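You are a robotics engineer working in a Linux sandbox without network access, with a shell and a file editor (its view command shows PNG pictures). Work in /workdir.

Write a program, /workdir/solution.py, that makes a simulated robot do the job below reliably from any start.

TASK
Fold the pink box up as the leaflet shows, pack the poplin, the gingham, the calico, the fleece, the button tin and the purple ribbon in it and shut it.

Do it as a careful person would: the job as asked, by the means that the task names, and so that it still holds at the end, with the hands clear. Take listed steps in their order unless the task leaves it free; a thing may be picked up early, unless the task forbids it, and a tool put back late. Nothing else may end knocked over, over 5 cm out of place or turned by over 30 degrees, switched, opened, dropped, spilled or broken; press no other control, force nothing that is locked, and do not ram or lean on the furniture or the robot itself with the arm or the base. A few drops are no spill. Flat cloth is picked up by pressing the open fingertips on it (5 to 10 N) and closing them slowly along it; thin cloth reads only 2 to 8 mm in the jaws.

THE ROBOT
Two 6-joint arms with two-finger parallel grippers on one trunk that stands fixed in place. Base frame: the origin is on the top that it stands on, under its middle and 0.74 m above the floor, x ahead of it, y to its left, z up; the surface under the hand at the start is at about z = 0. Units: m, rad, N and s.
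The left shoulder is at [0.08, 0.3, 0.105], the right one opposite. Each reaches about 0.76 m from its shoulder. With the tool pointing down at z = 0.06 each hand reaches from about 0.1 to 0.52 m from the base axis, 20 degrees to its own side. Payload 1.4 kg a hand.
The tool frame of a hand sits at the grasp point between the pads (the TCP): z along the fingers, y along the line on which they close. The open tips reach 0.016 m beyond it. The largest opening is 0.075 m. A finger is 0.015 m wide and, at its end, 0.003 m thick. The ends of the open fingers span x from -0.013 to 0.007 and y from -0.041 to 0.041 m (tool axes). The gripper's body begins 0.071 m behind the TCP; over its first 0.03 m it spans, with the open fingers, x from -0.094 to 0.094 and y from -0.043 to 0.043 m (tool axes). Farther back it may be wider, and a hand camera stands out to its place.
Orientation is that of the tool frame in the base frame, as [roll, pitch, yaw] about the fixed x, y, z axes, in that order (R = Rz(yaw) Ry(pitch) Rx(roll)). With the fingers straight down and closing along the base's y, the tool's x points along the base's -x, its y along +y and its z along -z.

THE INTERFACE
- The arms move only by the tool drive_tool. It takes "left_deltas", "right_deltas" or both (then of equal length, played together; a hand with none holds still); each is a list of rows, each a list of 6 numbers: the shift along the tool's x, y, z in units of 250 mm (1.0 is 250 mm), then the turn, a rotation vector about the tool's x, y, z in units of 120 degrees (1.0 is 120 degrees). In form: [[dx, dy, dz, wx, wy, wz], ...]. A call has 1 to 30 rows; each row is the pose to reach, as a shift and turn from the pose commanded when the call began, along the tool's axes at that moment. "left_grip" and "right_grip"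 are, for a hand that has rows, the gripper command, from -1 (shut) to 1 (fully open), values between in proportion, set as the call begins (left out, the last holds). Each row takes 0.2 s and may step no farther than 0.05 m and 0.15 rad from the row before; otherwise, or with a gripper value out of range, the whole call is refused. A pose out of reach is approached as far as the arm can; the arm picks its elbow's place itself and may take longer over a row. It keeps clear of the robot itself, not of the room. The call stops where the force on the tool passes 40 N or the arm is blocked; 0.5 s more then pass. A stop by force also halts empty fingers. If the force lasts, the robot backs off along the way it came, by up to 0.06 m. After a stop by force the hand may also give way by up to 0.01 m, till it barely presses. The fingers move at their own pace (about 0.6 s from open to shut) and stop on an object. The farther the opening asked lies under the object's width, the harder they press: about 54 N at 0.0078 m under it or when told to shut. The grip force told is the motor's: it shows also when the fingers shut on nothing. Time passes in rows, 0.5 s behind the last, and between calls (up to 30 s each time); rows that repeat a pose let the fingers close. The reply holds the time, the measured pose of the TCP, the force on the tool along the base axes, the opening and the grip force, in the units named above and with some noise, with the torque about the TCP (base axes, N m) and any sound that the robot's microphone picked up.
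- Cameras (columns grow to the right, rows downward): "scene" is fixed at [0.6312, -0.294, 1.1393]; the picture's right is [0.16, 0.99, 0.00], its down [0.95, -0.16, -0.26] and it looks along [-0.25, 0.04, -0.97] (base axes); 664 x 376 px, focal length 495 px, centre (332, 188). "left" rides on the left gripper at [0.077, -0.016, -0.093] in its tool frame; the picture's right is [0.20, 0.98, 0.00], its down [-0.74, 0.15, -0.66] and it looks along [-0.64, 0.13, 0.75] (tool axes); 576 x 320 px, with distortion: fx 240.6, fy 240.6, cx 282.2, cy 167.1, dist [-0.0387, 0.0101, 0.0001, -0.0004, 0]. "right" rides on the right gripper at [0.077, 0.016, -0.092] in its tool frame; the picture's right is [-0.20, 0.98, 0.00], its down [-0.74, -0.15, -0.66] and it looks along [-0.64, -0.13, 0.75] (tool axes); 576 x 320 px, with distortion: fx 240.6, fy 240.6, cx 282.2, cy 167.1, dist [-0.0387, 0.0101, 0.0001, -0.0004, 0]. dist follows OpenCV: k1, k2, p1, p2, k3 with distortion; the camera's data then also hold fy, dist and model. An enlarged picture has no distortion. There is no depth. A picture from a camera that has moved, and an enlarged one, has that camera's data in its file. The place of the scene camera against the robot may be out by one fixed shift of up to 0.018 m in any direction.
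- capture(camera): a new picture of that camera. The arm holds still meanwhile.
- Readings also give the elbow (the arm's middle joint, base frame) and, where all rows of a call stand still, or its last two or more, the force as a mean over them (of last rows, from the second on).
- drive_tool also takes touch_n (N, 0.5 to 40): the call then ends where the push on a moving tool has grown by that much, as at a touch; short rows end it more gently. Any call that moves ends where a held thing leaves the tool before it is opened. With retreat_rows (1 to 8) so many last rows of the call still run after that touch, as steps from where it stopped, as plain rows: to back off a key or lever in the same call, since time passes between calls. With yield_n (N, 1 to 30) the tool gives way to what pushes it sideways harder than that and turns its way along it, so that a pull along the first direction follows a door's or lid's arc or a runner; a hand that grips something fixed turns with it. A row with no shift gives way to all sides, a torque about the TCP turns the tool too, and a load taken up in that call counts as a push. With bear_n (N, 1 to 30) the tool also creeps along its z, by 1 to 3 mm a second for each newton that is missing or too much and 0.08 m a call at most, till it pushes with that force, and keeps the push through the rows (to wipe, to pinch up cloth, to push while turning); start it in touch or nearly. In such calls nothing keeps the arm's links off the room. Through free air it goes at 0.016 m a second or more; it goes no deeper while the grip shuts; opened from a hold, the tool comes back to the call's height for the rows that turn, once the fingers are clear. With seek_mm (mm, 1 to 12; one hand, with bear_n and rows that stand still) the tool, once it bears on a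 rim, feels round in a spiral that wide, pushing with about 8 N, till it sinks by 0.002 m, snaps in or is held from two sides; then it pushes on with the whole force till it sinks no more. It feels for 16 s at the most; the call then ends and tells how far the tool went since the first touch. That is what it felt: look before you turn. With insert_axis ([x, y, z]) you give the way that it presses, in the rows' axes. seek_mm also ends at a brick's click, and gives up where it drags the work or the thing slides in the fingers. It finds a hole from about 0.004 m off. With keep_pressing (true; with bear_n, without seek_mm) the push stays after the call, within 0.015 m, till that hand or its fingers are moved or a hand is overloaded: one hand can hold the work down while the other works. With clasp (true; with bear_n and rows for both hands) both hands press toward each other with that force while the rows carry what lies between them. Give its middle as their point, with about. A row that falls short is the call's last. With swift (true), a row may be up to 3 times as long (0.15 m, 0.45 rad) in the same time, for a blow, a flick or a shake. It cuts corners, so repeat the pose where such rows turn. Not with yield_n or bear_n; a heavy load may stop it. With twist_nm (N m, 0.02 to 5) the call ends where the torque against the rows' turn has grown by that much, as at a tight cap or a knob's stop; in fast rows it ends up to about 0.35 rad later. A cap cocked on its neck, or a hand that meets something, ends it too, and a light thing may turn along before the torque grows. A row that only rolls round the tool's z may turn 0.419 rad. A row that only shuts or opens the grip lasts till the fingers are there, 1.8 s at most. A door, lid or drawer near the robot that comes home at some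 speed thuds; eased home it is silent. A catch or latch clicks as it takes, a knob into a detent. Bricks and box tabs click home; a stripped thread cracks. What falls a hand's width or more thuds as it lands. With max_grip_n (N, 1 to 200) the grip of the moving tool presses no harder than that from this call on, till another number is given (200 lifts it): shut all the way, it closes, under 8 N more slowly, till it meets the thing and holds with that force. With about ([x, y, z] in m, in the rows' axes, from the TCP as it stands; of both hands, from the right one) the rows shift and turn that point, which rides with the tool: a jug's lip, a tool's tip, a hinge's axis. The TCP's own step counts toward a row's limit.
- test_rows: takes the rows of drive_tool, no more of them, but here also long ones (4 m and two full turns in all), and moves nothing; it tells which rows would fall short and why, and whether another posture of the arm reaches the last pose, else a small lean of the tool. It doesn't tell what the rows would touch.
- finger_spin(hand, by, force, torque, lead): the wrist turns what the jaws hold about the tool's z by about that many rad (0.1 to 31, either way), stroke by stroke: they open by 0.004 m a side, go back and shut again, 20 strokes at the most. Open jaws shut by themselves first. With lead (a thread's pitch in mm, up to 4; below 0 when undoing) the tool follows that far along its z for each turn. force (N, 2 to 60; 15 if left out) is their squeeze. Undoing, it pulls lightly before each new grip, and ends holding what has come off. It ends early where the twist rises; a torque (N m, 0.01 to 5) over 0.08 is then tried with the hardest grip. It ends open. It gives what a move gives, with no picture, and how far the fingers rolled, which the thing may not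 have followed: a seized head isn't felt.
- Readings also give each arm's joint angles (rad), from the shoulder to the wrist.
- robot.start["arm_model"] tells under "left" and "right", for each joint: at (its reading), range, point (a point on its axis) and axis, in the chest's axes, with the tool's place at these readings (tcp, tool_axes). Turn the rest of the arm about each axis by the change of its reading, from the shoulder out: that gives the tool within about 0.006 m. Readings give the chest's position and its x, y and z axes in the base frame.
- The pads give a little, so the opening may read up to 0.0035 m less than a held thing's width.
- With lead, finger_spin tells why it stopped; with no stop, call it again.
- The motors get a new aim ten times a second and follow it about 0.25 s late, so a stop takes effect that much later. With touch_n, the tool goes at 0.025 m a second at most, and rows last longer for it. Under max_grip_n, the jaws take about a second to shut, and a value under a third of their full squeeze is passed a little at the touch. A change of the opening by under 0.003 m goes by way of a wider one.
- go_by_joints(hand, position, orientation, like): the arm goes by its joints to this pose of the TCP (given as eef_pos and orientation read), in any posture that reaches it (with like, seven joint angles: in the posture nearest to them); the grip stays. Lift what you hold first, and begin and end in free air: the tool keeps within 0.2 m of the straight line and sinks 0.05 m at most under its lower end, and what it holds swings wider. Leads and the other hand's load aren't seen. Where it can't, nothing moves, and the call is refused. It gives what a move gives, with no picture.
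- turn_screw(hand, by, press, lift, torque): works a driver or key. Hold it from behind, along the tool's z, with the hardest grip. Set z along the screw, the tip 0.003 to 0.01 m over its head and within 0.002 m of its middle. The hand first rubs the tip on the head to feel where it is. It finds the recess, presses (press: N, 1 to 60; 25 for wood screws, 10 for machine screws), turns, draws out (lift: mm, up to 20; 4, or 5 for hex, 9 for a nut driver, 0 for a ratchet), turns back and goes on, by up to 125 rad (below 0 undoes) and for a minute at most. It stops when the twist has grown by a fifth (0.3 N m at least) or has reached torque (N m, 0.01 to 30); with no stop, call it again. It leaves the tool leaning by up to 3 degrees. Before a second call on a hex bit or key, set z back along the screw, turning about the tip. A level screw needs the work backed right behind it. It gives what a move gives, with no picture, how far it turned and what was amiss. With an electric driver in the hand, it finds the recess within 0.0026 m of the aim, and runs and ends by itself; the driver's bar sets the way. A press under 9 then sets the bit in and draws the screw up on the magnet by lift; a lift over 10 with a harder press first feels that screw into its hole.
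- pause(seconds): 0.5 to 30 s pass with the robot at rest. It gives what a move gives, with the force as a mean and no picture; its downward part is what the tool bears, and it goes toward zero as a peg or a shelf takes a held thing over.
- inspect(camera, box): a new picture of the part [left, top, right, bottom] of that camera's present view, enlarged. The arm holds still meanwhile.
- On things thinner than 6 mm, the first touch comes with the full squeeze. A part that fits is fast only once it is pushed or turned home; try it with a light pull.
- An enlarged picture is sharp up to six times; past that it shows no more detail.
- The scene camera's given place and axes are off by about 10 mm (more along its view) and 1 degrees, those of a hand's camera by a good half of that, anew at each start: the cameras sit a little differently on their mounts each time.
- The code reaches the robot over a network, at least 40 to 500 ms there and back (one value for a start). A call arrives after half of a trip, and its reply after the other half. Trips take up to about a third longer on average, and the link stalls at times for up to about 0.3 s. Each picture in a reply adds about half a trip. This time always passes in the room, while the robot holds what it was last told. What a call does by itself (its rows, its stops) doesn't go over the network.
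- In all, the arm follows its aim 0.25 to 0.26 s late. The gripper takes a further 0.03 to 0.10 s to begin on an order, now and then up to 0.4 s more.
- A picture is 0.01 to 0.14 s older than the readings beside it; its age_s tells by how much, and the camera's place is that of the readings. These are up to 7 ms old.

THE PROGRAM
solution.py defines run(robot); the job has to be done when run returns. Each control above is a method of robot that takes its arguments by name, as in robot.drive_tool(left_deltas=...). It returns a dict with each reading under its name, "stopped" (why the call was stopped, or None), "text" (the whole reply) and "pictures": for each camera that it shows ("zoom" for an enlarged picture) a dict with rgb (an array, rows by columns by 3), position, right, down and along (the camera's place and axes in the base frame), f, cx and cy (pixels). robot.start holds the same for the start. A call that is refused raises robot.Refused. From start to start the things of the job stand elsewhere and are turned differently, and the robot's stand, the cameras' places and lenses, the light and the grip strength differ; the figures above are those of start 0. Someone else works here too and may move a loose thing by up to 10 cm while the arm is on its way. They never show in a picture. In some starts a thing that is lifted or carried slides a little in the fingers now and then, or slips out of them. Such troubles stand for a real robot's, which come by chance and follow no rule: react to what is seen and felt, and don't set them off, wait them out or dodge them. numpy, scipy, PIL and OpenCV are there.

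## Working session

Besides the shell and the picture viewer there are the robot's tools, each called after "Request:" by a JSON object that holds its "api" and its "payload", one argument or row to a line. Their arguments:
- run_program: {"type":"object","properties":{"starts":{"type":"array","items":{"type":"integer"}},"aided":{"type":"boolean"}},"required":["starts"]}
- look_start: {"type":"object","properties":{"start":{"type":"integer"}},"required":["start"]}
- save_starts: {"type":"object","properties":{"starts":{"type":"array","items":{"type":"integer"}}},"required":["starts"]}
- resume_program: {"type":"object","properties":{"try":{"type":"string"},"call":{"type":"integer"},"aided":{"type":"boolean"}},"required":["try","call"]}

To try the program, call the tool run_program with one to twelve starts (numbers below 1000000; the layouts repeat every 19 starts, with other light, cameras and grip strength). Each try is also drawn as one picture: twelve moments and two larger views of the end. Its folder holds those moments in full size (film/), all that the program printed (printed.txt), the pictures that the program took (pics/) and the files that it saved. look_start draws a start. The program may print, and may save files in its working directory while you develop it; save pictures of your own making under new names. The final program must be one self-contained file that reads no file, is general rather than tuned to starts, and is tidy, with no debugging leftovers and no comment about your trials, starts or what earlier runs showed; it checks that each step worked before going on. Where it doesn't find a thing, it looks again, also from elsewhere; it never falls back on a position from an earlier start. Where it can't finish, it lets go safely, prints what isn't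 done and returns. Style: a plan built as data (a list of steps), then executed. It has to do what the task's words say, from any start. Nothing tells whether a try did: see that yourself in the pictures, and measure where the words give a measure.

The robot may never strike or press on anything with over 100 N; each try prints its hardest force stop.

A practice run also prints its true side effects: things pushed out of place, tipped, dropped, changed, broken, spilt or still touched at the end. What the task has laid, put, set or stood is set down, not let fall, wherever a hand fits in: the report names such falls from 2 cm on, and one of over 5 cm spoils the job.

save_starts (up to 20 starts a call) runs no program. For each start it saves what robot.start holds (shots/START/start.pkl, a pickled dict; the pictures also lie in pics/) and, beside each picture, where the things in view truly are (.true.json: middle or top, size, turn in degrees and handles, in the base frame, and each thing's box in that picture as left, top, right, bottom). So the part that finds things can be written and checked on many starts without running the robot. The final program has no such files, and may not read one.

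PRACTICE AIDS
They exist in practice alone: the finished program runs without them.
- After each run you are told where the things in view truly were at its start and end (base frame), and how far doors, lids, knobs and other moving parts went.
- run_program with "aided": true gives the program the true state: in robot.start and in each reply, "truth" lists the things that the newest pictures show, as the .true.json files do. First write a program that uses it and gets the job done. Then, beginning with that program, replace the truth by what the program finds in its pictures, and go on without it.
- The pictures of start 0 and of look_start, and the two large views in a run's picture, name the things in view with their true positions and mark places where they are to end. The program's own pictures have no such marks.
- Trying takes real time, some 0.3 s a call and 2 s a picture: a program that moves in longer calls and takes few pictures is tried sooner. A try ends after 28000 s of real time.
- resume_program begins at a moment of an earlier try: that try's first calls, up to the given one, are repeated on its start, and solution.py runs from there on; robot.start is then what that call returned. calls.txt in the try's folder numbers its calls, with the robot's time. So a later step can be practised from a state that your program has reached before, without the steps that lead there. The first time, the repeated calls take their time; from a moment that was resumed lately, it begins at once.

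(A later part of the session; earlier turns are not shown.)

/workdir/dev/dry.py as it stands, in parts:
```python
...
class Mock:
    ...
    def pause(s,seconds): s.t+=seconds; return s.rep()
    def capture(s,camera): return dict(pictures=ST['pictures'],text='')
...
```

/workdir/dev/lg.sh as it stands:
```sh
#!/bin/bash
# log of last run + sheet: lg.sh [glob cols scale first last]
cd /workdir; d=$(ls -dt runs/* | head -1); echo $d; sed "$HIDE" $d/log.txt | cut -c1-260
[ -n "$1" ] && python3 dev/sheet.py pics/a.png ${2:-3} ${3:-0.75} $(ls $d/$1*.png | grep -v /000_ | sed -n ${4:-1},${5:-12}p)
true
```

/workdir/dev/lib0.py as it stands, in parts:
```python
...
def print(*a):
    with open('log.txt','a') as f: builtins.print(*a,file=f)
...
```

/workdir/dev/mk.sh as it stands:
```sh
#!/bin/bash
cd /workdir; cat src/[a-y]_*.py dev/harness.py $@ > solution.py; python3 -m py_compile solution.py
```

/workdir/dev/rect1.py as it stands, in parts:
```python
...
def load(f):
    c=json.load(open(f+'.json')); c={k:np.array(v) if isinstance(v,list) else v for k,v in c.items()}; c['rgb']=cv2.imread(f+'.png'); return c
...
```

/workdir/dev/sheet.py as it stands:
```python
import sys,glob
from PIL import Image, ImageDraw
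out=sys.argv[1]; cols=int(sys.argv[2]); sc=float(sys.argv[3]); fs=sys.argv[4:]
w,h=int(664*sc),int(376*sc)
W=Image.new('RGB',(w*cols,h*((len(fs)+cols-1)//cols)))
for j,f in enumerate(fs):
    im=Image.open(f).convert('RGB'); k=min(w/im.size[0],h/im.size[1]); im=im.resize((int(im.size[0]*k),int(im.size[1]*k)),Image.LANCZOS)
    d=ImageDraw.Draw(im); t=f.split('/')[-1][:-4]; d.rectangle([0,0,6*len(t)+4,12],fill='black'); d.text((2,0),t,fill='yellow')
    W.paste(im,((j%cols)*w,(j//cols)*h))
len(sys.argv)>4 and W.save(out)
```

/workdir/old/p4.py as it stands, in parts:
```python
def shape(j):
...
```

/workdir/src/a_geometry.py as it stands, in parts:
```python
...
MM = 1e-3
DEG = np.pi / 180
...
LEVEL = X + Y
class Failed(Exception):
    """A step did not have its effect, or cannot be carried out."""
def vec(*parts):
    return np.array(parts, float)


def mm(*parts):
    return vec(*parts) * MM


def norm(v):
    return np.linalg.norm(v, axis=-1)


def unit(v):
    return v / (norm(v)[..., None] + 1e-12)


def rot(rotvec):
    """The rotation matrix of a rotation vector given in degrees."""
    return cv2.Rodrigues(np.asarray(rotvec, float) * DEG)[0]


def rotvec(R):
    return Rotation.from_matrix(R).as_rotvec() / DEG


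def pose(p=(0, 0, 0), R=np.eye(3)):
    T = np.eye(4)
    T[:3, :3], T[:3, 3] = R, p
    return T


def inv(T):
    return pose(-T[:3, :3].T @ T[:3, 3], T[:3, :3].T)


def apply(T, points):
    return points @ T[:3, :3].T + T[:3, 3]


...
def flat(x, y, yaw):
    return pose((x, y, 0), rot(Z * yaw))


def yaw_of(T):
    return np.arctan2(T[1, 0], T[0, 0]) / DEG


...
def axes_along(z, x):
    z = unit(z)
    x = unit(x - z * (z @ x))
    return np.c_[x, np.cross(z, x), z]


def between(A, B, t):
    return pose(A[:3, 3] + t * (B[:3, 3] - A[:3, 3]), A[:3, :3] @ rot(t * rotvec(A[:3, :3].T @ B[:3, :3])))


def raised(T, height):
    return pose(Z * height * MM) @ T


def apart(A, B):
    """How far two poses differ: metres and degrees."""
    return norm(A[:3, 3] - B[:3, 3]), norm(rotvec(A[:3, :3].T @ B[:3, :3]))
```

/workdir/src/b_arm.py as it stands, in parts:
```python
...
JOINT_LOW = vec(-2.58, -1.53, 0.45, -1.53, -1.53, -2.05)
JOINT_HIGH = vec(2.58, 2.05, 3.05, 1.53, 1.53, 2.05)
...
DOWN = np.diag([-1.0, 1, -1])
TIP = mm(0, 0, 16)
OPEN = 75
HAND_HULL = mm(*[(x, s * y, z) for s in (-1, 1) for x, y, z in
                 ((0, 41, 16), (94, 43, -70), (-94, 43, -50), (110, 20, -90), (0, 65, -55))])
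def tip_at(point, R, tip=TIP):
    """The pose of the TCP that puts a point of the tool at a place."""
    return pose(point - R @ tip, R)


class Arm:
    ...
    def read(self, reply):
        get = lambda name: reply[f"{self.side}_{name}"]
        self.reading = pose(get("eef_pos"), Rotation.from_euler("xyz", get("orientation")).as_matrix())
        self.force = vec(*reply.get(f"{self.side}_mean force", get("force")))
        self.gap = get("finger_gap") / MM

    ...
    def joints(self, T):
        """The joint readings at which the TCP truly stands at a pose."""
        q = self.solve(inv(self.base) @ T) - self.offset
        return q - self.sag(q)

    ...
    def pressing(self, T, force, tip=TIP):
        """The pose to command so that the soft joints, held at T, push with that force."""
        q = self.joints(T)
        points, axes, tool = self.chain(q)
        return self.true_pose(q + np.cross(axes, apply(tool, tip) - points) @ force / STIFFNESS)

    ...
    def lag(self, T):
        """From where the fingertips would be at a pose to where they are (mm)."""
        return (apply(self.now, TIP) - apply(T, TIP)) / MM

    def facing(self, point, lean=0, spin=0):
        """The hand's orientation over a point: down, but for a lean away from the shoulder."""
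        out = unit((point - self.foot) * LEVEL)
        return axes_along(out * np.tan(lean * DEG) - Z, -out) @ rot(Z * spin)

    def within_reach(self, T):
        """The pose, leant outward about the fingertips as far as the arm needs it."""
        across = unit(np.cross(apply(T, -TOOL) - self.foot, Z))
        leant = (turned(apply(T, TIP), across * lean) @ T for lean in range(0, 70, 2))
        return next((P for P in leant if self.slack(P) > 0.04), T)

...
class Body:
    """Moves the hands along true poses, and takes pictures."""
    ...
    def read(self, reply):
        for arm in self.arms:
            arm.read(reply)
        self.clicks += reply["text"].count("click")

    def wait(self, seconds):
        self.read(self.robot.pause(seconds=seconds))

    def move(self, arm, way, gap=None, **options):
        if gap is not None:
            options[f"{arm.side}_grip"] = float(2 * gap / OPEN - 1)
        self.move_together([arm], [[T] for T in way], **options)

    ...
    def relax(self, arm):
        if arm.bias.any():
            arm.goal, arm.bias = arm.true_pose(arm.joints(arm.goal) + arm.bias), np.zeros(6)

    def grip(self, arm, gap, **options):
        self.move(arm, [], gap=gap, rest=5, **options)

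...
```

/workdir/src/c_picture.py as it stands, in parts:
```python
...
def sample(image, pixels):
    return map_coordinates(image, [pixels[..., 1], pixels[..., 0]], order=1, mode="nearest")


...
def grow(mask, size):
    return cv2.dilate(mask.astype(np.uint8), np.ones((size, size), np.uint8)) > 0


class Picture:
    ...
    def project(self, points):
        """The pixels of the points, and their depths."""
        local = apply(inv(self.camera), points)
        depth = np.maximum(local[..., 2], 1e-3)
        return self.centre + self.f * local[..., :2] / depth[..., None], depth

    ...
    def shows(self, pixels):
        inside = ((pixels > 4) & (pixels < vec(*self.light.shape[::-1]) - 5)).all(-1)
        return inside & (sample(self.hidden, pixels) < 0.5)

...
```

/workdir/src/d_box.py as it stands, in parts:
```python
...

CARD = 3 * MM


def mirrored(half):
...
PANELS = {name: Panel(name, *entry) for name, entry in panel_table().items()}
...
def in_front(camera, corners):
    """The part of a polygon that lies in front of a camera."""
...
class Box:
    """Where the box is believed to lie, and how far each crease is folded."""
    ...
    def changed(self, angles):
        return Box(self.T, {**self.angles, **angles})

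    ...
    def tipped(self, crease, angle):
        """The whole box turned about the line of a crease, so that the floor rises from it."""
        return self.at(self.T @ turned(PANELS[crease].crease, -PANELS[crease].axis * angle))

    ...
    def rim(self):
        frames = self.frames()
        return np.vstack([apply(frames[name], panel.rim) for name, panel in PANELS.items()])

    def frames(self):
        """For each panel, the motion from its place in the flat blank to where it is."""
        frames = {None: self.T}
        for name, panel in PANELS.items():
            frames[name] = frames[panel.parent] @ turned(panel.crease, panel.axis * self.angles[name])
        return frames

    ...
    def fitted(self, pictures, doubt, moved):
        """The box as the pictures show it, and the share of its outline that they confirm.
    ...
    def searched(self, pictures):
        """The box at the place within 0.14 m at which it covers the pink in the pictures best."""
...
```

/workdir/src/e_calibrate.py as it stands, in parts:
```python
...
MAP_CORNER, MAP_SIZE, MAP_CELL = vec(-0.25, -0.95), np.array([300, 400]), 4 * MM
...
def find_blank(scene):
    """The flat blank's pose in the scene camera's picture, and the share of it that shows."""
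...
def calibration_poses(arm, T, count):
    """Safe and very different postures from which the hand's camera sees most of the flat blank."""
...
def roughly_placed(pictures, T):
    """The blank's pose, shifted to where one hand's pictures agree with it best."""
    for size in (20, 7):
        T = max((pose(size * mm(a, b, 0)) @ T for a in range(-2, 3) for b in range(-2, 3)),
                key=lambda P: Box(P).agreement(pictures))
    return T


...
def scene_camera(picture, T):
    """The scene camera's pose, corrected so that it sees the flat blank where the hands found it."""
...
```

View /workdir/pics/a.png

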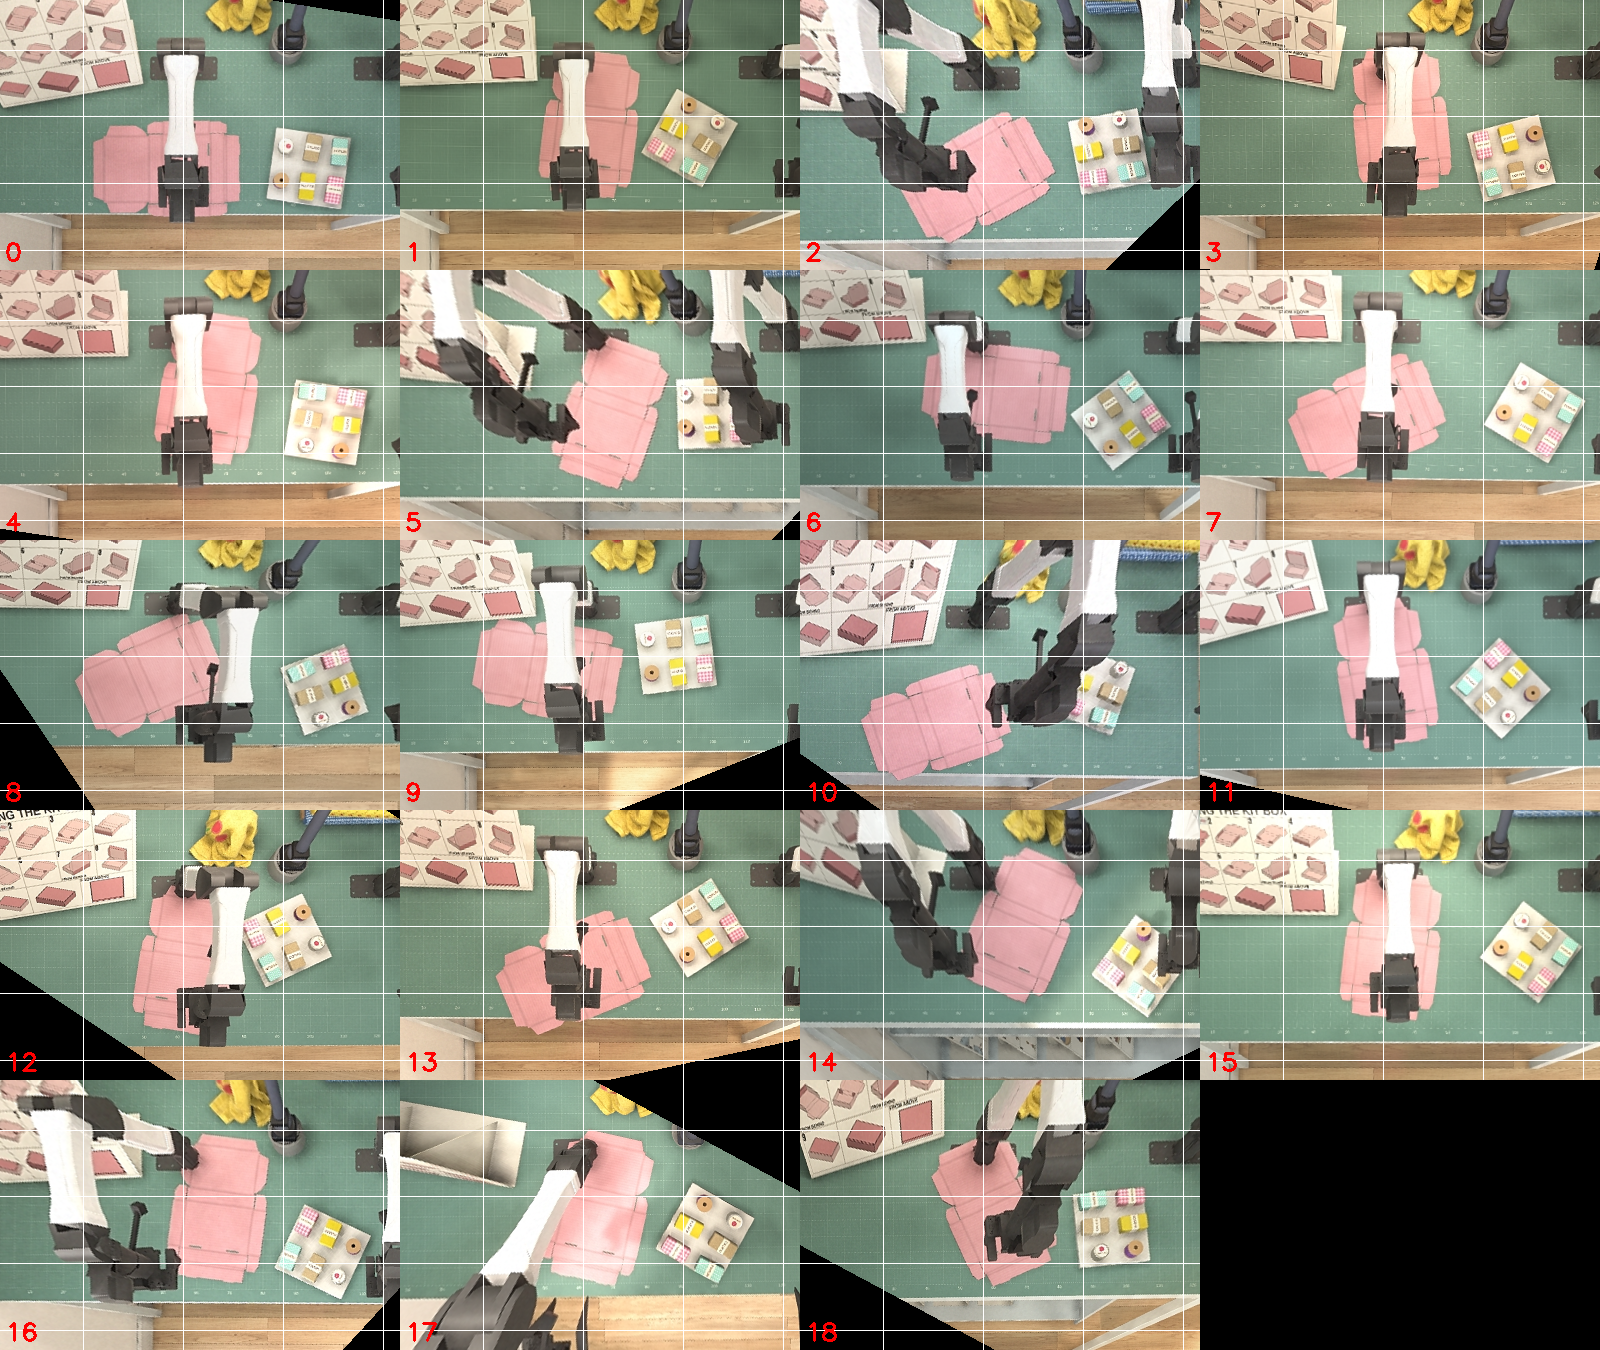

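```bash
cd /workdir && git status >/dev/null 2>&1; mv src/f_job.py old/f_job2.py
cat > src/f_table.py <<'EOF'
# ---------------------------------------------------------------- the table

class Table:
    """Where the green mat has been seen bare, and where the table ends ahead of the robot."""

    def __init__(self, foot):
        steps = np.stack(np.meshgrid(*map(np.arange, MAP_SIZE)), -1)
        self.cells = np.dstack([MAP_CORNER + steps * MAP_CELL, np.zeros(steps.shape[:2])])
        self.bare = np.uint8(norm((self.cells - foot) * LEVEL) < 0.11)
        self.edge = self.clearance = None

    def update(self, pictures, box):
        for picture in pictures:
            pixels, depth = picture.project(self.cells)
            steep = picture.camera[2, 3] > 0.4 * norm(self.cells - picture.camera[:3, 3])
            if picture.green.any():
                mat = picture.green & (picture.light < np.median(picture.light[picture.green]) + 0.25)
                self.bare[(depth > 0.05) & steep & picture.shows(pixels) & (sample(np.float32(mat), pixels) > 0.5)] = 1
        for name, frame in box.frames().items():
            if name and frame[2, 2] > 0.99:
                corners = (apply(frame, PANELS[name].outline)[:, :2] - MAP_CORNER) / MAP_CELL
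                cv2.fillPoly(self.bare, [np.int32(16 * corners)], 1, shift=4)
        bare = grow(~grow(~grow(self.bare, 7), 15), 9)
        ahead = abs(self.cells[:, 0, 1] - box.T[1, 3]) < 0.3
        self.edge = self.edge or np.percentile((self.cells[..., 0] * bare)[ahead].max(1), 65)
        free = np.uint8(bare | (self.cells[..., 0] > self.edge - 0.03))
        distance = lambda mask: cv2.distanceTransform(mask, cv2.DIST_L2, 5)
        self.clearance = (distance(free) - distance(1 - free)) * MAP_CELL

    def clear_place(self, box, margin=0.02):
        """The nearest pose, turned the same, at which the box lies on the table and clear of other things."""
        shifts = mm(*itertools.product(range(-120, 121, 5), range(-150, 151, 5), [0]))
        cells = ((box.rim()[None, ::2] + shifts[:, None])[..., :2] - MAP_CORNER) / MAP_CELL
        crowding = np.maximum(margin - sample(self.clearance, cells).min(1), 0)
        overhang = np.maximum(apply(box.T, BALANCE)[0] + shifts[:, 0] - (self.edge - 0.045), 0)
        return pose(shifts[(norm(shifts) + 5 * crowding + 20 * overhang).argmin()]) @ box.T

    def way(self, box, goal, most=70):
        """Clear poses that lead the box to a goal, or toward it if it has to turn by more than so much."""
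        share = min(1, most / (apart(box.T, goal)[1] + 1e-6))
        return [box.T] + [self.clear_place(box.at(between(box.T, goal, t))) for t in np.linspace(0, share, 7)[1:]]


EOF
python3 - <<'EOF'
import re
s=open('/workdir/src/d_box.py').read()
s=s.replace("CARD = 3 * MM\n","CARD = 3 * MM\nBALANCE = mm(0, 50, 0)\n")
open('/workdir/src/d_box.py','w').write(s)
EOF
cat > src/g_folding.py <<'EOF'
# ---------------------------------------------------------------- ways to move and fold the box
# Each planner yields the ways in which a hand could do a thing, the most wanted first.

LEANS = (0, 5, -5, 10, -10, 15, -15, 20, -20, 25, -25, 30, -30, 35, -35, 40, -40)


@dataclass
class Pinch:
    """Come with open jaws, shut them at work[0], do the work, dwell, come back, let go and leave."""
    approach: list
    work: list
    back: list
    retreat: list
    result: Box
    gap: float = 24
    dwell: float = 0

    def __iter__(self):
        return iter(self.approach + self.work + self.back)


def ease(arm, way):
    return min(arm.slack(T) for T in way)


def easiest(arm, ways, enough=0.08):
    """The first way that the arm follows with ease, or else the one that suits it best."""
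    best, most = None, 0.01
    for way in ways:
        slack = ease(arm, way)
        if slack > enough:
            return way
        if slack > most:
            best, most = way, slack
    if best is None:
        raise Failed(f"the work is out of the {arm.side} arm's reach")
    return best


def set_by(angle):
    """Where a crease comes to rest after it has been bent to an angle."""
    return 0.7 * (angle - 24)


def on_panel(box, name, along, depth, lean, flip):
    """The hand with a panel between its pads, the tips depth mm from the crease and along mm along it."""
    panel = PANELS[name]
    R = axes_along(-panel.way, flip * panel.axis) @ rot(-Y * lean)
    return box.frames()[name] @ tip_at(panel.crease + (along * panel.axis + depth * panel.way) * MM, R)


def on_ear(box, name, height, lean, flip):
    """The hand from above with an upright ear between its pads, the tips height mm over the floor."""
    ear = PANELS[name]
    side = PANELS[ear.parent]
    R = axes_along(-side.way - ear.way * np.tan(lean * DEG), -flip * ear.way)
    return box.frames()[name] @ tip_at(vec(side.crease[0], *ear.crease[1:]) + (side.way * height + ear.way * 37) * MM, R)


def slides(arm, way, force=8):
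    """Press the open fingertips on a wing of the flat blank, and take it along."""
    points = [apply(T, mm(112, 184, 3)) for T in way]
    pulls = [unit(b - a) * 0.45 for a, b in zip(points, points[1:])]
    for lean, spin in itertools.product((0, 5, 10), (0, 180)):
        poses = [tip_at(p, arm.facing(p, lean) @ arm.facing(p).T @ T[:3, :3] @ rot(Z * spin) @ DOWN)
                 for p, T in zip(points, way)]
        yield ([raised(poses[0], 40), poses[0], arm.pressing(poses[0], -Z * force)]
               + [arm.pressing(T, (pull - Z) * force) for T, pull in zip(poses, pulls[:1] + pulls)]
               + [poses[-1], raised(poses[-1], 40)])


def side_lifts(arm, box, name, top=118):
    """Fork a flat side where it hangs over the table's edge, and bend it up."""
    s = PANELS[name].axis[1]
    for lean in range(10, 50, 2):
        def at(angle, depth, lift=1):
            return raised(on_panel(box.changed({name: angle}), name, -40 * s, depth, lean, s), lift)

        yield Pinch([at(40, 28, 30), at(40, 28, 0), at(40, 3, 0)], [at(a, 15) for a in np.linspace(40, top, 9)],
                    [at(a, 15) for a in np.linspace(top, 70, 5)], [at(70, 55)],
                    box.changed({name: set_by(top)}), gap=OPEN, dwell=3)


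def carries(arm, box, way):
    """Take the box by a side wall, and lead it along a way just above the table."""
    for lean, name, flip in itertools.product(LEANS, ("left side", "right side"), (1, -1)):
        held = box.changed({name: min(box.angles[name], 86)})

        def at(T, depth=16):
            return on_panel(held.at(T), name, 0, depth, lean, flip)

        yield Pinch([at(way[0], 60), at(way[0])], [at(way[0])] + [raised(at(T), 5) for T in way],
                    [at(way[-1])], [at(way[-1], 60)], box.at(way[-1]), gap=30)


def side_folds(arm, box, name, top=152):
    """Fold a raised side far over, so that it springs back upright."""
    start = box.angles[name]
    for lean in LEANS:
        def at(angle, depth=19):
            return on_panel(box.changed({name: angle}), name, 0, depth, lean, PANELS[name].axis[1])

        yield Pinch([at(start, 55), at(start)], [arm.pressing(at(a), -Z) for a in np.linspace(start, top, 10)],
                    [at(a) for a in np.linspace(top, 92, 6)], [at(92, 55)], box.changed({name: 88}), gap=30, dwell=15)


def ear_folds(arm, box, name, top=150):
    """Turn an ear far in, with its end of the box lifted off the wall that lies under it."""
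    start, side = box.angles[name], PANELS[name].parent
    for lean, flip in ((0, 1), (15, -1), (10, -1), (0, -1), (10, 1), (-10, 1)):
        def at(angle, height=15):
            return on_ear(box.changed({name: angle, side: 87}), name, height, lean, flip)

        lift = box.tipped(name, -3).T @ inv(box.T)
        yield Pinch([at(start, 55), at(start)], [at(start)] + [lift @ at(a) for a in np.linspace(start, top, 13)],
                    [at(a) for a in np.linspace(top, 93, 7)[1:]], [at(93, 55)], box.changed({name: 89}), dwell=10)


def front_wall_bends(arm, box, top=62):
    """Tip the box over its flat front wall, which then stands off the table."""
    def at(angle, height=12):
        held = box.changed({"left front ear": 90, "left side": 88}).tipped("front wall", angle)
        return on_ear(held, "left front ear", height, 10, -1)

    yield Pinch([at(0, 55), at(0)], [arm.pressing(at(a), -Z * min(3, a / 8)) for a in (0, 5, 25, 45, top)],
                [at(a) for a in (40, 25, 10, 0)], [at(0, 55)], box.changed({"front wall": set_by(top)}), dwell=12)


def front_wall_folds(arm, box, top=91):
    start = box.angles["front wall"]

    def at(angle, depth=27):
        return on_panel(box.changed({"front wall": angle}), "front wall", 0, depth, 10, -1)

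    steep = at(max(start + 2, 29))[:3, :3]
    approach = [tip_at(apply(at(*place), TIP), steep) for place in ((start, 105), (start, 50), (start + 2, 27))]
    yield Pinch(approach, approach[-1:] + [arm.pressing(at(a), -Z * 1.5) for a in np.linspace(max(start, 40), top, 5)],
                [at(a) for a in (80, 65, 52)], [at(52, 105)], box.changed({"front wall": set_by(top)}), dwell=20)


def wall_top_folds(arm, box, top=84):
    wall, start = box.angles["front wall"], box.angles["wall top"]

    def at(wall, angle, depth=2):
        return on_panel(box.changed({"front wall": wall, "wall top": angle}), "wall top", 0, depth, 10, -1)

    work = [arm.pressing(at(62, a), -Z * 3) for a in np.linspace(start, top, 4)[1:]]
    yield Pinch([at(wall, start, 60), at(wall, start)], [at(wall, start)] + work, [at(wall, top / 2)],
                [at(wall, top / 2, 60)], box.changed({"wall top": set_by(top)}), dwell=1)


def back_wall_bends(arm, box, top=78):
    """Tip the tray over the flat back wall, which then stands off the table with the lid."""
    for flip in (-1, 1):
        def at(angle, depth=15):
            return on_panel(box.changed({"right side": 86}).tipped("back wall", angle), "right side", -20, depth, 15 * flip, flip)

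        yield Pinch([at(0, 55), at(0)], [arm.pressing(at(a), -Z * min(2, a / 10)) for a in np.linspace(0, top, 14)],
                    [at(a) for a in np.linspace(top, 0, 14)], [at(0, 55)],
                    box.changed({"back wall": set_by(top)}), gap=30, dwell=10)


def lid_edge_folds(arm, box, name, top, dwell):
    """Fold the flap, with the lid laid on the table for it, or a wing, where it is."""
    start, end = box.angles[name], set_by(top) + 2
    hand, lowered = (start, box.lid_angle) if name == "flap" else (max(start, 33), 0)
    for lean, flip in itertools.product(LEANS, (1, -1)):
        def at(angle, t=0, depth=19):
            return on_panel(box.changed({name: angle}).tipped("back wall", lowered * min(t, 1)), name, 0, depth, lean, flip)

        grasp = at(hand, 0, 19 - 31.5 * (1 - np.cos((hand - start) * DEG)))
        yield Pinch([at(hand, 0, 55), grasp], [grasp] + [at(hand + (top - hand) * t, 1.3 * t) for t in np.linspace(0, 1, 10)],
                    [at(top + (end - top) * min(1, 1.3 * t), 1 - t) for t in np.linspace(0, 1, 6)], [at(end, 0, 55)],
                    box.changed({name: set_by(top)}), gap=42, dwell=dwell)


EOF
cat > src/j_job.py <<'EOF'
# ---------------------------------------------------------------- the job

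SURE = 0.6      # the share of the box's outline that the pictures have to confirm


def viewpoints(arm, target, above=80):
    """Poses from which the hand's camera looks at a point, from different sides."""
    for back, spin in itertools.product((0.1, 0.17, 0.04), (0, 45, -45, 90, -90)):
        R = arm.facing(target, 5, spin)
        T = arm.within_reach(pose(target * LEVEL + back * unit(R[:, 0] * LEVEL) + Z * max(125, above + 16) * MM, R))
        if arm.slack(T) > 0.03 and apply(T, HAND_HULL)[:, 0].min() > min(0.16, target[0] - 0.07):
            yield T


class Job:
    """The steps of the work. Each looks at what is there, can be tried again, and checks its effect."""

    def __init__(self, robot):
        self.body = Body(robot)
        self.left, self.right = self.body.arms
        self.table = Table(self.right.foot)
        self.box = None

    # ---- getting about

    @property
    def headroom(self):
        return max(50, self.box.rim()[:, 2].max() / MM + 25) if self.box else 50

    def travel(self, arm, T, **options):
        self.body.travel(arm, T, self.headroom, **options)

    def park(self, arm):
        place = arm.foot * LEVEL + rot(Z * (-45 if arm is self.right else 10)) @ vec(0.35, 0, 0.12)
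        T = arm.within_reach(pose(place, arm.facing(place, 5)))
        if apart(arm.goal, T)[0] > 0.02:
            self.body.travel(arm, T, max(self.headroom, 90))

    def let_go(self):
        """Open the jaws a little, and draw the hands straight back."""
        for arm in self.body.arms:
            if apply(arm.goal, TIP)[2] < self.headroom * MM:
                self.body.relax(arm)
                self.body.move(arm, [arm.now], gap=min(OPEN, arm.gap + 20), rest=3, max_grip_n=200)
                self.body.move(arm, [arm.within_reach(raised(arm.goal @ pose(mm(0, 0, -45)), 5))], step=15)

    # ---- looking

    def calibrate(self):
        """Find the flat blank, and fit the arms and the cameras to what the hands see of it."""
        body = self.body
        for arm in body.arms:
            self.park(arm)
        before = body.picture()
        T, share = find_blank(before)
        if share < 0.3:
            before = self.picture_with_arm_aside()
            T, share = find_blank(before)
        first = Box(T).fitted([before], {}, 5)[0]
        seen = []
        for arm, count in ((self.right, 12), (self.left, 9)):
            pictures = []
            for P in calibration_poses(arm, T, count):
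                self.travel(arm, P, gap=OPEN)
                pictures.append(body.picture(arm))
            self.park(arm)
            scene = body.picture()
            if apart(first.T, first.fitted([scene], {}, 20)[0].T)[0] > 3 * MM:
                raise Failed("the blank has been moved")
            if arm is self.right:
                T = roughly_placed(pictures, T)
            fit_arm(arm, pictures, T)
            seen += pictures
        body.scene_camera = scene.camera = before.camera = scene_camera(scene, T)
        self.box = Box(T)
        self.travel(self.right, next(viewpoints(self.right, vec(0.52, -0.4, 0))))
        self.table.update(seen + [scene, body.picture(), body.picture(self.right)], self.box)

    def look(self, doubt=None, moved=15):
        """Find the box again, and how far the creases that are in doubt are folded."""
        arm = self.right
        for T in itertools.islice(viewpoints(arm, self.box.T[:3, 3], self.headroom), 3):
            self.travel(arm, T, gap=OPEN)
            pictures = [self.body.picture(), self.body.picture(arm)]
            box, share = self.box.fitted(pictures, doubt or {}, moved)
            if share < SURE:
                box, share = self.box.searched(pictures).fitted(pictures, doubt or {}, moved)
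            if share >= SURE:
                self.box = box
                return
        raise Failed("the box is not to be seen as it should be")

    def come_to_box(self, arm, T, gap):
        """Bring a hand to the start of its work, and make sure that the box has stayed where it was."""
        self.travel(arm, T, gap=gap)
        box, share = self.box.fitted([self.body.picture(), self.body.picture(arm)], {}, 15)
        shift, turn = apart(box.T, self.box.T)
        if shift > 7 * MM or turn > 3 or share < SURE / 2:
            raise Failed("the box has moved")

    def expect(self, name, least, most=105):
        if not least <= self.box.angles[name] <= most:
            raise Failed(f"the {name} stands at {self.box.angles[name]:.0f} degrees")

    # ---- moving the box

    def slide_to_edge(self):
        """Slide the flat blank till its front half hangs over the table's edge."""
        arm, goal = self.right, self.table.clear_place(self.box.at(flat(self.table.edge, -0.33, 90)))
        for _ in range(10):
            miss, turn = (self.box.T - goal)[:2, 3] / MM, apart(self.box.T, goal)[1]
            if abs(miss[0]) < 8 and abs(miss[1]) < 20 and turn < 4:
                return
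            aim = goal if turn < 25 else pose(-X * max(0, goal[0, 3] - 0.43)) @ goal
            way = easiest(arm, slides(arm, self.table.way(self.box, aim, 50)))
            self.come_to_box(arm, way[0], OPEN)
            self.body.move(arm, way[:-2], step=15, turn=5, rest=1)
            self.body.move(arm, way[-2:])
            self.park(arm)
            self.box = Box(find_blank(self.body.picture())[0])
            self.look()
        raise Failed("the blank does not follow the fingertips")

    def pinch(self, arm, plan):
        body = self.body
        self.come_to_box(arm, plan.approach[0], plan.gap)
        body.move(arm, plan.approach[1:], step=15, rest=1)
        body.move(arm, plan.work[:1], gap=0, rest=4)
        if not 0.8 < arm.gap < 5:
            raise Failed("the jaws have missed the card")
        body.move(arm, plan.work[1:], step=25, turn=6, rest=1)
        if plan.dwell:
            body.wait(plan.dwell)
        if arm.gap < 0.8:
            raise Failed("the card has slipped from the jaws")
        self.box = plan.result
        body.move(arm, plan.back, step=25, rest=1)
        body.grip(arm, 22)
        body.move(arm, [arm.within_reach(T) for T in plan.retreat])

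    def bring(self, station):
        """Carry the box to where the arms can do the next thing, unless it lies about there."""
        for _ in range(4):
            goal = self.table.clear_place(self.box.at(flat(*station)))
            shift, turn = apart(self.box.T, goal)
            if shift < 0.02 and turn < 6:
                return
            most = turn / np.ceil(turn / 70 + 1e-6)
            self.pinch(self.right, easiest(self.right, carries(self.right, self.box, self.table.way(self.box, goal, most + 1))))
            self.look()
        raise Failed("the box does not go where it is carried")

    # ---- folding

    def fold(self, name, least, planner, *arguments):
        self.pinch(self.right, easiest(self.right, planner(self.right, self.box, *arguments)))
        self.look({name: 15}, moved=25)
        self.expect(name, least)


EOF
cat > src/k_plan.py <<'EOF'
# ---------------------------------------------------------------- the plan

PLAN = [
    ("find the blank", Job.calibrate),
    ("slide the blank to the table's edge", Job.slide_to_edge),
    ("lift the left side", Job.fold, "left side", 45, side_lifts, "left side"),
    ("lift the right side", Job.fold, "right side", 45, side_lifts, "right side"),
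    ("", Job.bring, (0.41, -0.33, 90)),
    ("fold the left side up", Job.fold, "left side", 80, side_folds, "left side"),
    ("fold the right side up", Job.fold, "right side", 80, side_folds, "right side"),
    ("", Job.bring, (0.35, -0.39, 185)),
    ("turn the right front ear in", Job.fold, "right front ear", 75, ear_folds, "right front ear"),
    ("turn the left front ear in", Job.fold, "left front ear", 75, ear_folds, "left front ear"),
    ("", Job.bring, (0.35, -0.39, 185)),
    ("lift the front wall", Job.fold, "front wall", 15, front_wall_bends),
    ("fold the front wall up", Job.fold, "front wall", 38, front_wall_folds),
    ("bend the front wall over", Job.fold, "wall top", 20, wall_top_folds),
]


def carry_out(job, action, *arguments):
    action(job, *arguments)


EOF
cat > dev/harness.py <<'EOF'
import builtins, pickle, glob, os, traceback, sys
np.set_printoptions(precision=2,suppress=True,linewidth=220)
def log(*a):
    with open('log.txt','a') as f: builtins.print(*[round(float(x),2) if isinstance(x,(float,np.floating)) else x for x in a],file=f)
AB={'left side':'LS','right side':'RS','left front ear':'LFE','right front ear':'RFE','front wall':'FW','wall top':'WT','inner wall':'IW','left back ear':'LBE','right back ear':'RBE','back wall':'BW','lid':'LID','left wing':'LW','right wing':'RW','flap':'FL'}
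TN={'left wing':'left lid wing','right wing':'right lid wing','flap':'lid flap'}
class Spy:
    n=0; truth={}; fresh=set(); job=None; k=0
    def __init__(s,robot): s.r=robot; s.start=robot.start; s.Refused=robot.Refused
    def __getattr__(s,k):
        def f(**kw):
            r=getattr(s.r,k)(**kw); Spy.n+=1
            if k=='drive_tool': Spy.fresh=set()
            if r.get('truth'): Spy.truth={**Spy.truth,**{t['name']:t for t in r['truth']}}; Spy.fresh|={t['name'] for t in r['truth']}
            if r.get('stopped'): log('STOP',Spy.n,r['stopped'][:150])
            for l in r['text'].split('\n'):
                if 'out of reach' in l or 'sound' in l or 'click' in l or 'thud' in l: log('NOTE',Spy.n,l[:200])
            return r
        return f
def tang(n):
    k='pink box '+TN.get(n,n); return Spy.truth[k]['now'] if k in Spy.fresh else None
def tr():
    t=Spy.truth.get('pink box'); s='T[%.0f %.0f %s %s]'%(t['centre'][0]*1e3,t['centre'][1]*1e3,t['yaw'],t['tilt']) if t and 'pink box' in Spy.fresh else ''
    return s+''.join(' %s%.0f'%(a,tang(n)) for n,a in AB.items() if tang(n) is not None and abs(tang(n))>1.5)
def est(b,names=AB):
    return 'E[%.0f %.0f %.1f]'%(*b.T[:2,3]*1e3,yaw_of(b.T))+''.join(' %s%.0f'%(AB[n],b.angles[n]) for n in names)
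v1=lambda v:'('+' '.join('%.0f'%x for x in v)+')'
def show(arm,tag='',T=None):
    B=Spy.job.box.T if Spy.job.box else np.eye(4); T=arm.goal if T is None else T
    log('   .',Spy.n,tag,arm.side[0],'tip',v1(apply(inv(B)@arm.now,TIP)*1e3),'lag',v1(B[:3,:3].T@arm.lag(T)),'F',v1(B[:3,:3].T@arm.force),'gap %.1f'%arm.gap,tr())
def draw(box,pic,tag=''):
    im=np.ascontiguousarray(np.clip(pic.rgb,0,255).astype(np.uint8)[...,::-1]); fr=box.frames()
    for n,p in PANELS.items():
        c=in_front(pic.camera,apply(fr[n],p.outline))
        if len(c)>2: cv2.polylines(im,[np.int32(16*pic.project(c)[0])],True,(255,0,0),1,cv2.LINE_AA,4)
    return im
def pack_pic(p): return dict(rgb=np.clip(p.rgb+.5,0,255).astype(np.uint8),f=p.f,cx=p.centre[0]+.5,cy=p.centre[1]+.5,position=p.camera[:3,3],right=p.camera[:3,0],down=p.camera[:3,1],along=p.camera[:3,2])
def caller(k=2): return sys._getframe(k).f_code.co_name
_fitted=Box.fitted
def _fit(self,pictures,doubt,moved):
    b,share=_fitted(self,pictures,doubt,moved); c=caller(); log(' fit' if c!='come_to_box' else '  chk',Spy.n,'%.2f'%share,'d%.0f/%.1f'%(apart(b.T,self.T)[0]*1e3,apart(b.T,self.T)[1]),est(b,doubt),'|',tr())
    for i,p in enumerate(pictures): cv2.imwrite('fit_%04d_%d.jpg'%(Spy.n,i),draw(b,p))
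    pickle.dump(dict(T=self.T,angles=self.angles,doubt=doubt,moved=moved,by=c,pics=[pack_pic(p) for p in pictures],truth={n:tang(n) for n in AB},things={k:Spy.truth[k] for k in Spy.fresh},out=(b.T,b.angles)),open('fit_%04d.pkl'%Spy.n,'wb'))
    return b,share
Box.fitted=_fit
_mt=Body.move_together
def _move(self,arms,way,*a,**k):
    c=caller(); c=caller(3) if c=='move' else c
    try: _mt(self,arms,way,*a,**k)
    finally:
        if c!='travel':
            if c in globals().get('WATCH',()): self.robot.capture(camera='scene'); self.robot.capture(camera=arms[0].side)
            for arm in arms: show(arm,c)
Body.move_together=_move
_fa=fit_arm
def fit_arm(arm,pictures,T):
    f=_fa(arm,pictures,T); log(' cal',arm.side,(len(f.fun)-22)//6,np.round(f.x,1),'rms %.2f'%np.sqrt(np.mean(f.fun**2))); return f
_up=Table.update
def _update(self,pictures,box):
    pickle.dump(dict(pics=[pack_pic(p) for p in pictures],T=box.T,angles=box.angles,things=Spy.truth),open('table_%04d.pkl'%Spy.n,'wb'))
    _up(self,pictures,box); log(' edge %.3f'%self.edge); cv2.imwrite('map_%04d.png'%Spy.n,np.dstack([self.bare*255,(self.clearance>0)*255,(self.clearance>.02)*128]).astype(np.uint8).transpose(1,0,2))
Table.update=_update
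_fi=Failed.__init__
def _failed(self,*a): _fi(self,*a); log('FAILED',Spy.n,caller(),*a)
Failed.__init__=_failed
_ez=easiest
def easiest(arm,ways,*a):
    n=[0]
    def count():
        for w in ways: n[0]+=1; yield w
    w=_ez(arm,count(),*a); log('  way',getattr(ways,'__name__',''),arm.side,n[0],'%.2f'%ease(arm,w)); return w
def why(arm,Ts): log('# why',[(round(float(arm.slack(T)),2),int(np.argmin(np.minimum(arm.joints(T)-JOINT_LOW,JOINT_HIGH-arm.joints(T))))+1) for T in Ts])
def checkpoint(job,i,name):
    robot=job.body.robot; r=robot.pause(seconds=0.5); job.body.robot=None
    pickle.dump((i,Spy.n,Spy.truth,flatten(job)),open('state_%s_%s.pkl'%(r['clock'],r['right_eef_pos'][0]),'wb')); job.body.robot=robot
    log('==',i,name,'call',Spy.n,'t',r['clock'])
def flatten(job):
    d={k:v for k,v in job.__dict__.items() if k not in('body','left','right','box','table')}
    return d,job.left.__dict__,job.right.__dict__,job.box.__dict__,{k:v for k,v in job.body.__dict__.items() if k not in('left','right','arms','robot')},{k:v for k,v in job.table.__dict__.items() if k!='cells'}
def restore(robot):
    fs=sorted(glob.glob('/workdir/runs/*/state_*.pkl'),key=lambda f:(abs(float(f.split('state_')[1].split('_')[0])-robot.start['clock'])+100*abs(float(f[:-4].split('_')[-1])-robot.start['right_eef_pos'][0]),-os.path.getmtime(f)))
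    log('resumed',fs[0][14:],robot.start['clock']); return unflatten(fs[0],robot)
def unflatten(f,robot=None):
    i,Spy.n,Spy.truth,(d,l,r,b,bd,tb)=pickle.load(open(f,'rb'))
    def mk(c,d): o=c.__new__(c); o.__dict__.update(d); return o
    job=mk(Job,d); job.left,job.right,job.box,job.body=mk(Arm,l),mk(Arm,r),mk(Box,b),mk(Body,bd); job.table=Table(job.right.foot); job.table.__dict__.update(tb)
    job.body.robot=robot; job.body.left,job.body.right=job.body.arms=job.left,job.right
    return job,i+1
def run(robot):
    robot=Spy(robot)
    job,first=restore(robot) if robot.start.get('clock',0)>1 else (Job(robot),0)
    Spy.job=job
    try:
        for i,step in enumerate(PLAN[:globals().get('LAST',99)+1]):
            if i>=(globals().get('FIRST') or first if first else 0):
                carry_out(job,*step[1:])
                checkpoint(job,i,step[0])
    except Exception: log('Trace',' < '.join('%s:%s'%(f.name,f.lineno) for f in traceback.extract_tb(sys.exc_info()[2])[:0:-1]),traceback.format_exc().splitlines()[-1])
EOF
echo "LAST=1" > /tmp/o.py; dev/mk.sh /tmp/o.py; df -h /workdir | tail -1; du -sh runs
```

```text
/dev/vda        252G  2.5G   79G   3% /
967M	runs
```

Request:
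{"api": "run_program", "payload": {
  "starts": [0],
  "aided": true
}}

```text
start 0: the program ran to its end; ended at 170 s after 82 calls; force stops 0; side effects: kit box right dust is still touched; picture: runs/070_start0/film.png
truly, at the start (base frame, m): pink box middle [0.357, -0.29, 0.002], turned -179.0 degrees; poplin middle [0.311, 0.153, 0.016], turned -5.0 degrees; pink box inside top [0.357, -0.292, 0.003], turned -179.0 degrees; gingham middle [0.421, 0.137, 0.016], turned -10.0 degrees; calico middle [0.3, 0.076, 0.016], turned -11.0 degrees; fleece middle [0.411, 0.06, 0.016], turned -6.0 degrees; button tin middle [0.296, -0.003, 0.017], turned -8.0 degrees; purple ribbon middle [0.395, -0.016, 0.017], turned -8.0 degrees; pink box left side middle [0.479, -0.289, 0.002], turned to 0.0 degrees (shut 90.0, open 0.0); pink box back wall middle [0.358, -0.382, 0.002], turned to -0.0 degrees (shut 90.0, open 0.0); pink box front wall middle [0.356, -0.199, 0.002], turned to -0.0 degrees (shut 90.0, open 0.0); pink box left back ear middle [0.479, -0.379, 0.002], turned to 0.0 degrees (shut 90.0, open 0.0); pink box left front ear middle [0.477, -0.197, 0.002], turned to 0.0 degrees (shut 90.0, open 0.0); pink box wall top middle [0.356, -0.176, 0.002], turned to -0.0 degrees (shut 90.0, open 0.0); pink box inner wall middle [0.356, -0.154, 0.002], turned to 0.0 degrees (shut 90.0, open 0.0); pink box right side middle [0.236, -0.292, 0.002], turned to 0.0 degrees (shut 90.0, open 0.0)
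truly, at the end (base frame, m): pink box middle [0.355, -0.281, 0.002], turned 166.0 degrees; poplin middle [0.311, 0.153, 0.016], turned -5.0 degrees; pink box inside top [0.354, -0.283, 0.003], turned 166.0 degrees; gingham middle [0.421, 0.137, 0.016], turned -10.0 degrees; calico middle [0.3, 0.076, 0.016], turned -11.0 degrees; fleece middle [0.411, 0.06, 0.016], turned -6.0 degrees; button tin middle [0.296, -0.003, 0.017], turned -8.0 degrees; purple ribbon middle [0.395, -0.016, 0.017], turned -8.0 degrees; pink box right lid wing middle [0.202, -0.428, 0.002], turned to -0.1 degrees (shut 90.0, open 0.0); pink box right back ear middle [0.215, -0.339, 0.002], turned to 0.0 degrees (shut 90.0, open 0.0); pink box lid middle [0.311, -0.453, 0.002], turned to -0.1 degrees (shut 90.0, open 0.0); pink box back wall middle [0.332, -0.37, 0.002], turned to 0.0 degrees (shut 90.0, open 0.0); pink box lid flap middle [0.29, -0.532, 0.002], turned to 0.1 degrees (shut 90.0, open 0.0); pink box right side middle [0.237, -0.251, 0.002], turned to 0.0 degrees (shut 90.0, open 0.0); pink box left lid wing middle [0.418, -0.483, 0.002], turned to 0.0 degrees (shut 90.0, open 0.0); pink box left back ear middle [0.449, -0.399, 0.002], turned to 0.1 degrees (shut 90.0, open 0.0)
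truly, parts that move: pink box left side turns from 90 (shut) to 0 (open) degrees: 0 at the start, 0 to 0 on the way, 0 at the end; pink box back wall turns from 90 (shut) to 0 (open) degrees: -0 at the start, -0 to -0 on the way, 0 at the end; pink box front wall turns from 90 (shut) to 0 (open) degrees: -0 at the start, -0 to -0 on the way, -0 at the end; pink box left back ear turns from 90 (shut) to 0 (open) degrees: 0 at the start, 0 to 0.1 on the way, 0.1 at the end; pink box left front ear turns from 90 (shut) to 0 (open) degrees: 0 at the start, 0 to 0 on the way, 0 at the end; pink box wall top turns from 90 (shut) to 0 (open) degrees: -0 at the start, -0 to -0 on the way, -0 at the end; pink box inner wall turns from 90 (shut) to 0 (open) degrees: 0 at the start, 0 to 0 on the way, 0 at the end; pink box right side turns from 90 (shut) to 0 (open) degrees: 0 at the start, 0 to 0 on the way, 0 at the end
```

```bash
cd /workdir && dev/lg.sh
```

```text
runs/070_start0
 fit 3 0.80 d2/0.3 E[357 -289 -179.7] | T[357 -290 -179.0 0]
 fit 43 0.80 d0/0.0 E[357 -289 -179.7] | T[357 -290 -179.0 0]
 cal right 12 [16.6 -7.7  2.7  0.1 -0.7 -0.7 -0.  -0.1  0.5  1.1 -0.4 -0.8 13.6  2.1 -8.1  0.1 -0.1 -0.2] rms 0.87
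 fit 72 0.79 d0/0.0 E[357 -289 -179.7] | T[357 -290 -179.0 0]
 cal left 9 [16.4  0.3  1.8  0.4 -1.3  0.2  0.   0.3  0.5 -1.2  2.6  1.1 -2.6  0.   0.3 -0.7  0.1 -0.1] rms 1.01
 fit 72 0.79 d2/0.3 E[357 -289 -179.7] | T[357 -290 -179.0 0]
 edge 0.498
== 0 find the blank call 77 t 159.7
  way slides right 2 0.40
  chk 81 0.89 d1/0.1 E[365 -298 -179.9] | T[357 -290 -179.0 0]
NOTE 82 right hand out of reach, approached as far as the arm can: row 14 (row 14: the arm would meet the robot's body; short by 0.009 m and 0.052 rad)
FAILED 82 move_together a move was cut short (out of reach)
   . 82 slide_to_edge r tip (163 126 3) lag (0 0 0) F (-2 3 6) gap 75.0 T[355 -281 166.0 0]
Trace move_together:264 < _move:1166 < move:236 < slide_to_edge:1050 < carry_out:1115 <run_path>.Failed: a move was cut short (out of reach)
```

```bash
cd /workdir && cat > /tmp/o.py <<'EOF'
import re
def probe(j):
    b=j.body; out=[]
    for arm,swings in ((j.right,(-45,0,40,65)),(j.left,(-60,-75))):
      for sw in swings:
        for z in (.02,.1):
          row=[]
          for lean,spin in ((0,0),(0,45),(0,-45),(0,90),(0,-90),(20,0),(20,90)):
            u=rot(Z*sw)@X; R=arm.facing(arm.foot+u,lean,spin); rs=np.arange(.34,.05,-.01)
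            Ts=[pose(arm.foot*LEVEL+u*r+Z*z,R) for r in rs]
            ds=[inv(arm.command)@T for T in Ts]
            t=b.robot.r.test_rows(**{arm.side+'_deltas':[np.r_[T[:3,3]/.25,rotvec(T[:3,:3])/120].tolist() for T in ds]})['text']
            out.append((arm.side,Ts,t)); m=re.search(r'row (\d+): the arm would meet',t); row.append('%.2f'%rs[int(m.group(1))-1] if m else '-')
          log(arm.side,sw,z,*row)
    log(out[0][2][:700]); pickle.dump(out,open('probe.pkl','wb'))
PLAN[1:]=[('probe',probe)]
EOF
dev/mk.sh /tmp/o.py
```

```text
(no output)
```

Request:
{"api": "resume_program", "payload": {
  "try": "070_start0",
  "call": 77
}}

```text
start 0: the program ran to its end; ended at 200 s after 85 calls; force stops 0; side effects: none; picture: runs/071_start0/film.png
truly, at the start (base frame, m): pink box middle [0.357, -0.29, 0.002], turned -179.0 degrees; poplin middle [0.311, 0.153, 0.016], turned -5.0 degrees; pink box inside top [0.357, -0.292, 0.003], turned -179.0 degrees; gingham middle [0.421, 0.137, 0.016], turned -10.0 degrees; calico middle [0.3, 0.076, 0.016], turned -11.0 degrees; fleece middle [0.411, 0.06, 0.016], turned -6.0 degrees; button tin middle [0.296, -0.003, 0.017], turned -8.0 degrees; purple ribbon middle [0.395, -0.016, 0.017], turned -8.0 degrees; pink box left side middle [0.479, -0.289, 0.002], turned to 0.0 degrees (shut 90.0, open 0.0); pink box back wall middle [0.358, -0.382, 0.002], turned to -0.0 degrees (shut 90.0, open 0.0); pink box front wall middle [0.356, -0.199, 0.002], turned to -0.0 degrees (shut 90.0, open 0.0); pink box left back ear middle [0.479, -0.379, 0.002], turned to 0.0 degrees (shut 90.0, open 0.0); pink box left front ear middle [0.477, -0.197, 0.002], turned to 0.0 degrees (shut 90.0, open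 0.0); pink box wall top middle [0.356, -0.176, 0.002], turned to -0.0 degrees (shut 90.0, open 0.0); pink box inner wall middle [0.356, -0.154, 0.002], turned to 0.0 degrees (shut 90.0, open 0.0); pink box right side middle [0.236, -0.292, 0.002], turned to 0.0 degrees (shut 90.0, open 0.0)
truly, at the end (base frame, m): pink box middle [0.357, -0.29, 0.002], turned -179.0 degrees; poplin middle [0.311, 0.153, 0.016], turned -5.0 degrees; pink box inside top [0.357, -0.292, 0.003], turned -179.0 degrees; gingham middle [0.421, 0.137, 0.016], turned -10.0 degrees; calico middle [0.3, 0.076, 0.016], turned -11.0 degrees; fleece middle [0.411, 0.06, 0.016], turned -6.0 degrees; button tin middle [0.296, -0.003, 0.017], turned -8.0 degrees; purple ribbon middle [0.395, -0.016, 0.017], turned -8.0 degrees; pink box back wall middle [0.358, -0.382, 0.002], turned to -0.0 degrees (shut 90.0, open 0.0); pink box left back ear middle [0.479, -0.379, 0.002], turned to 0.0 degrees (shut 90.0, open 0.0); pink box left side middle [0.479, -0.289, 0.002], turned to 0.0 degrees (shut 90.0, open 0.0); pink box lid middle [0.359, -0.468, 0.002], turned to 0.0 degrees (shut 90.0, open 0.0); pink box left lid wing middle [0.471, -0.469, 0.002], turned to 0.0 degrees (shut 90.0, open 0.0); pink box front wall middle [0.356, -0.199, 0.002], turned to -0.0 degrees (shut 90.0, open 0.0); pink box left front ear middle [0.477, -0.197, 0.002], turned to 0.0 degrees (shut 90.0, open 0.0); pink box lid flap middle [0.36, -0.549, 0.002], turned to 0.0 degrees (shut 90.0, open 0.0)
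truly, parts that move: pink box left side turns from 90 (shut) to 0 (open) degrees: 0 at the start, 0 to 0 on the way, 0 at the end; pink box back wall turns from 90 (shut) to 0 (open) degrees: -0 at the start, -0 to -0 on the way, -0 at the end; pink box front wall turns from 90 (shut) to 0 (open) degrees: -0 at the start, -0 to -0 on the way, -0 at the end; pink box left back ear turns from 90 (shut) to 0 (open) degrees: 0 at the start, 0 to 0 on the way, 0 at the end; pink box left front ear turns from 90 (shut) to 0 (open) degrees: 0 at the start, 0 to 0 on the way, 0 at the end; pink box wall top turns from 90 (shut) to 0 (open) degrees: -0 at the start, -0 to -0 on the way, -0 at the end; pink box inner wall turns from 90 (shut) to 0 (open) degrees: 0 at the start, 0 to 0 on the way, 0 at the end; pink box right side turns from 90 (shut) to 0 (open) degrees: 0 at the start, 0 to 0 on the way, 0 at the end
```

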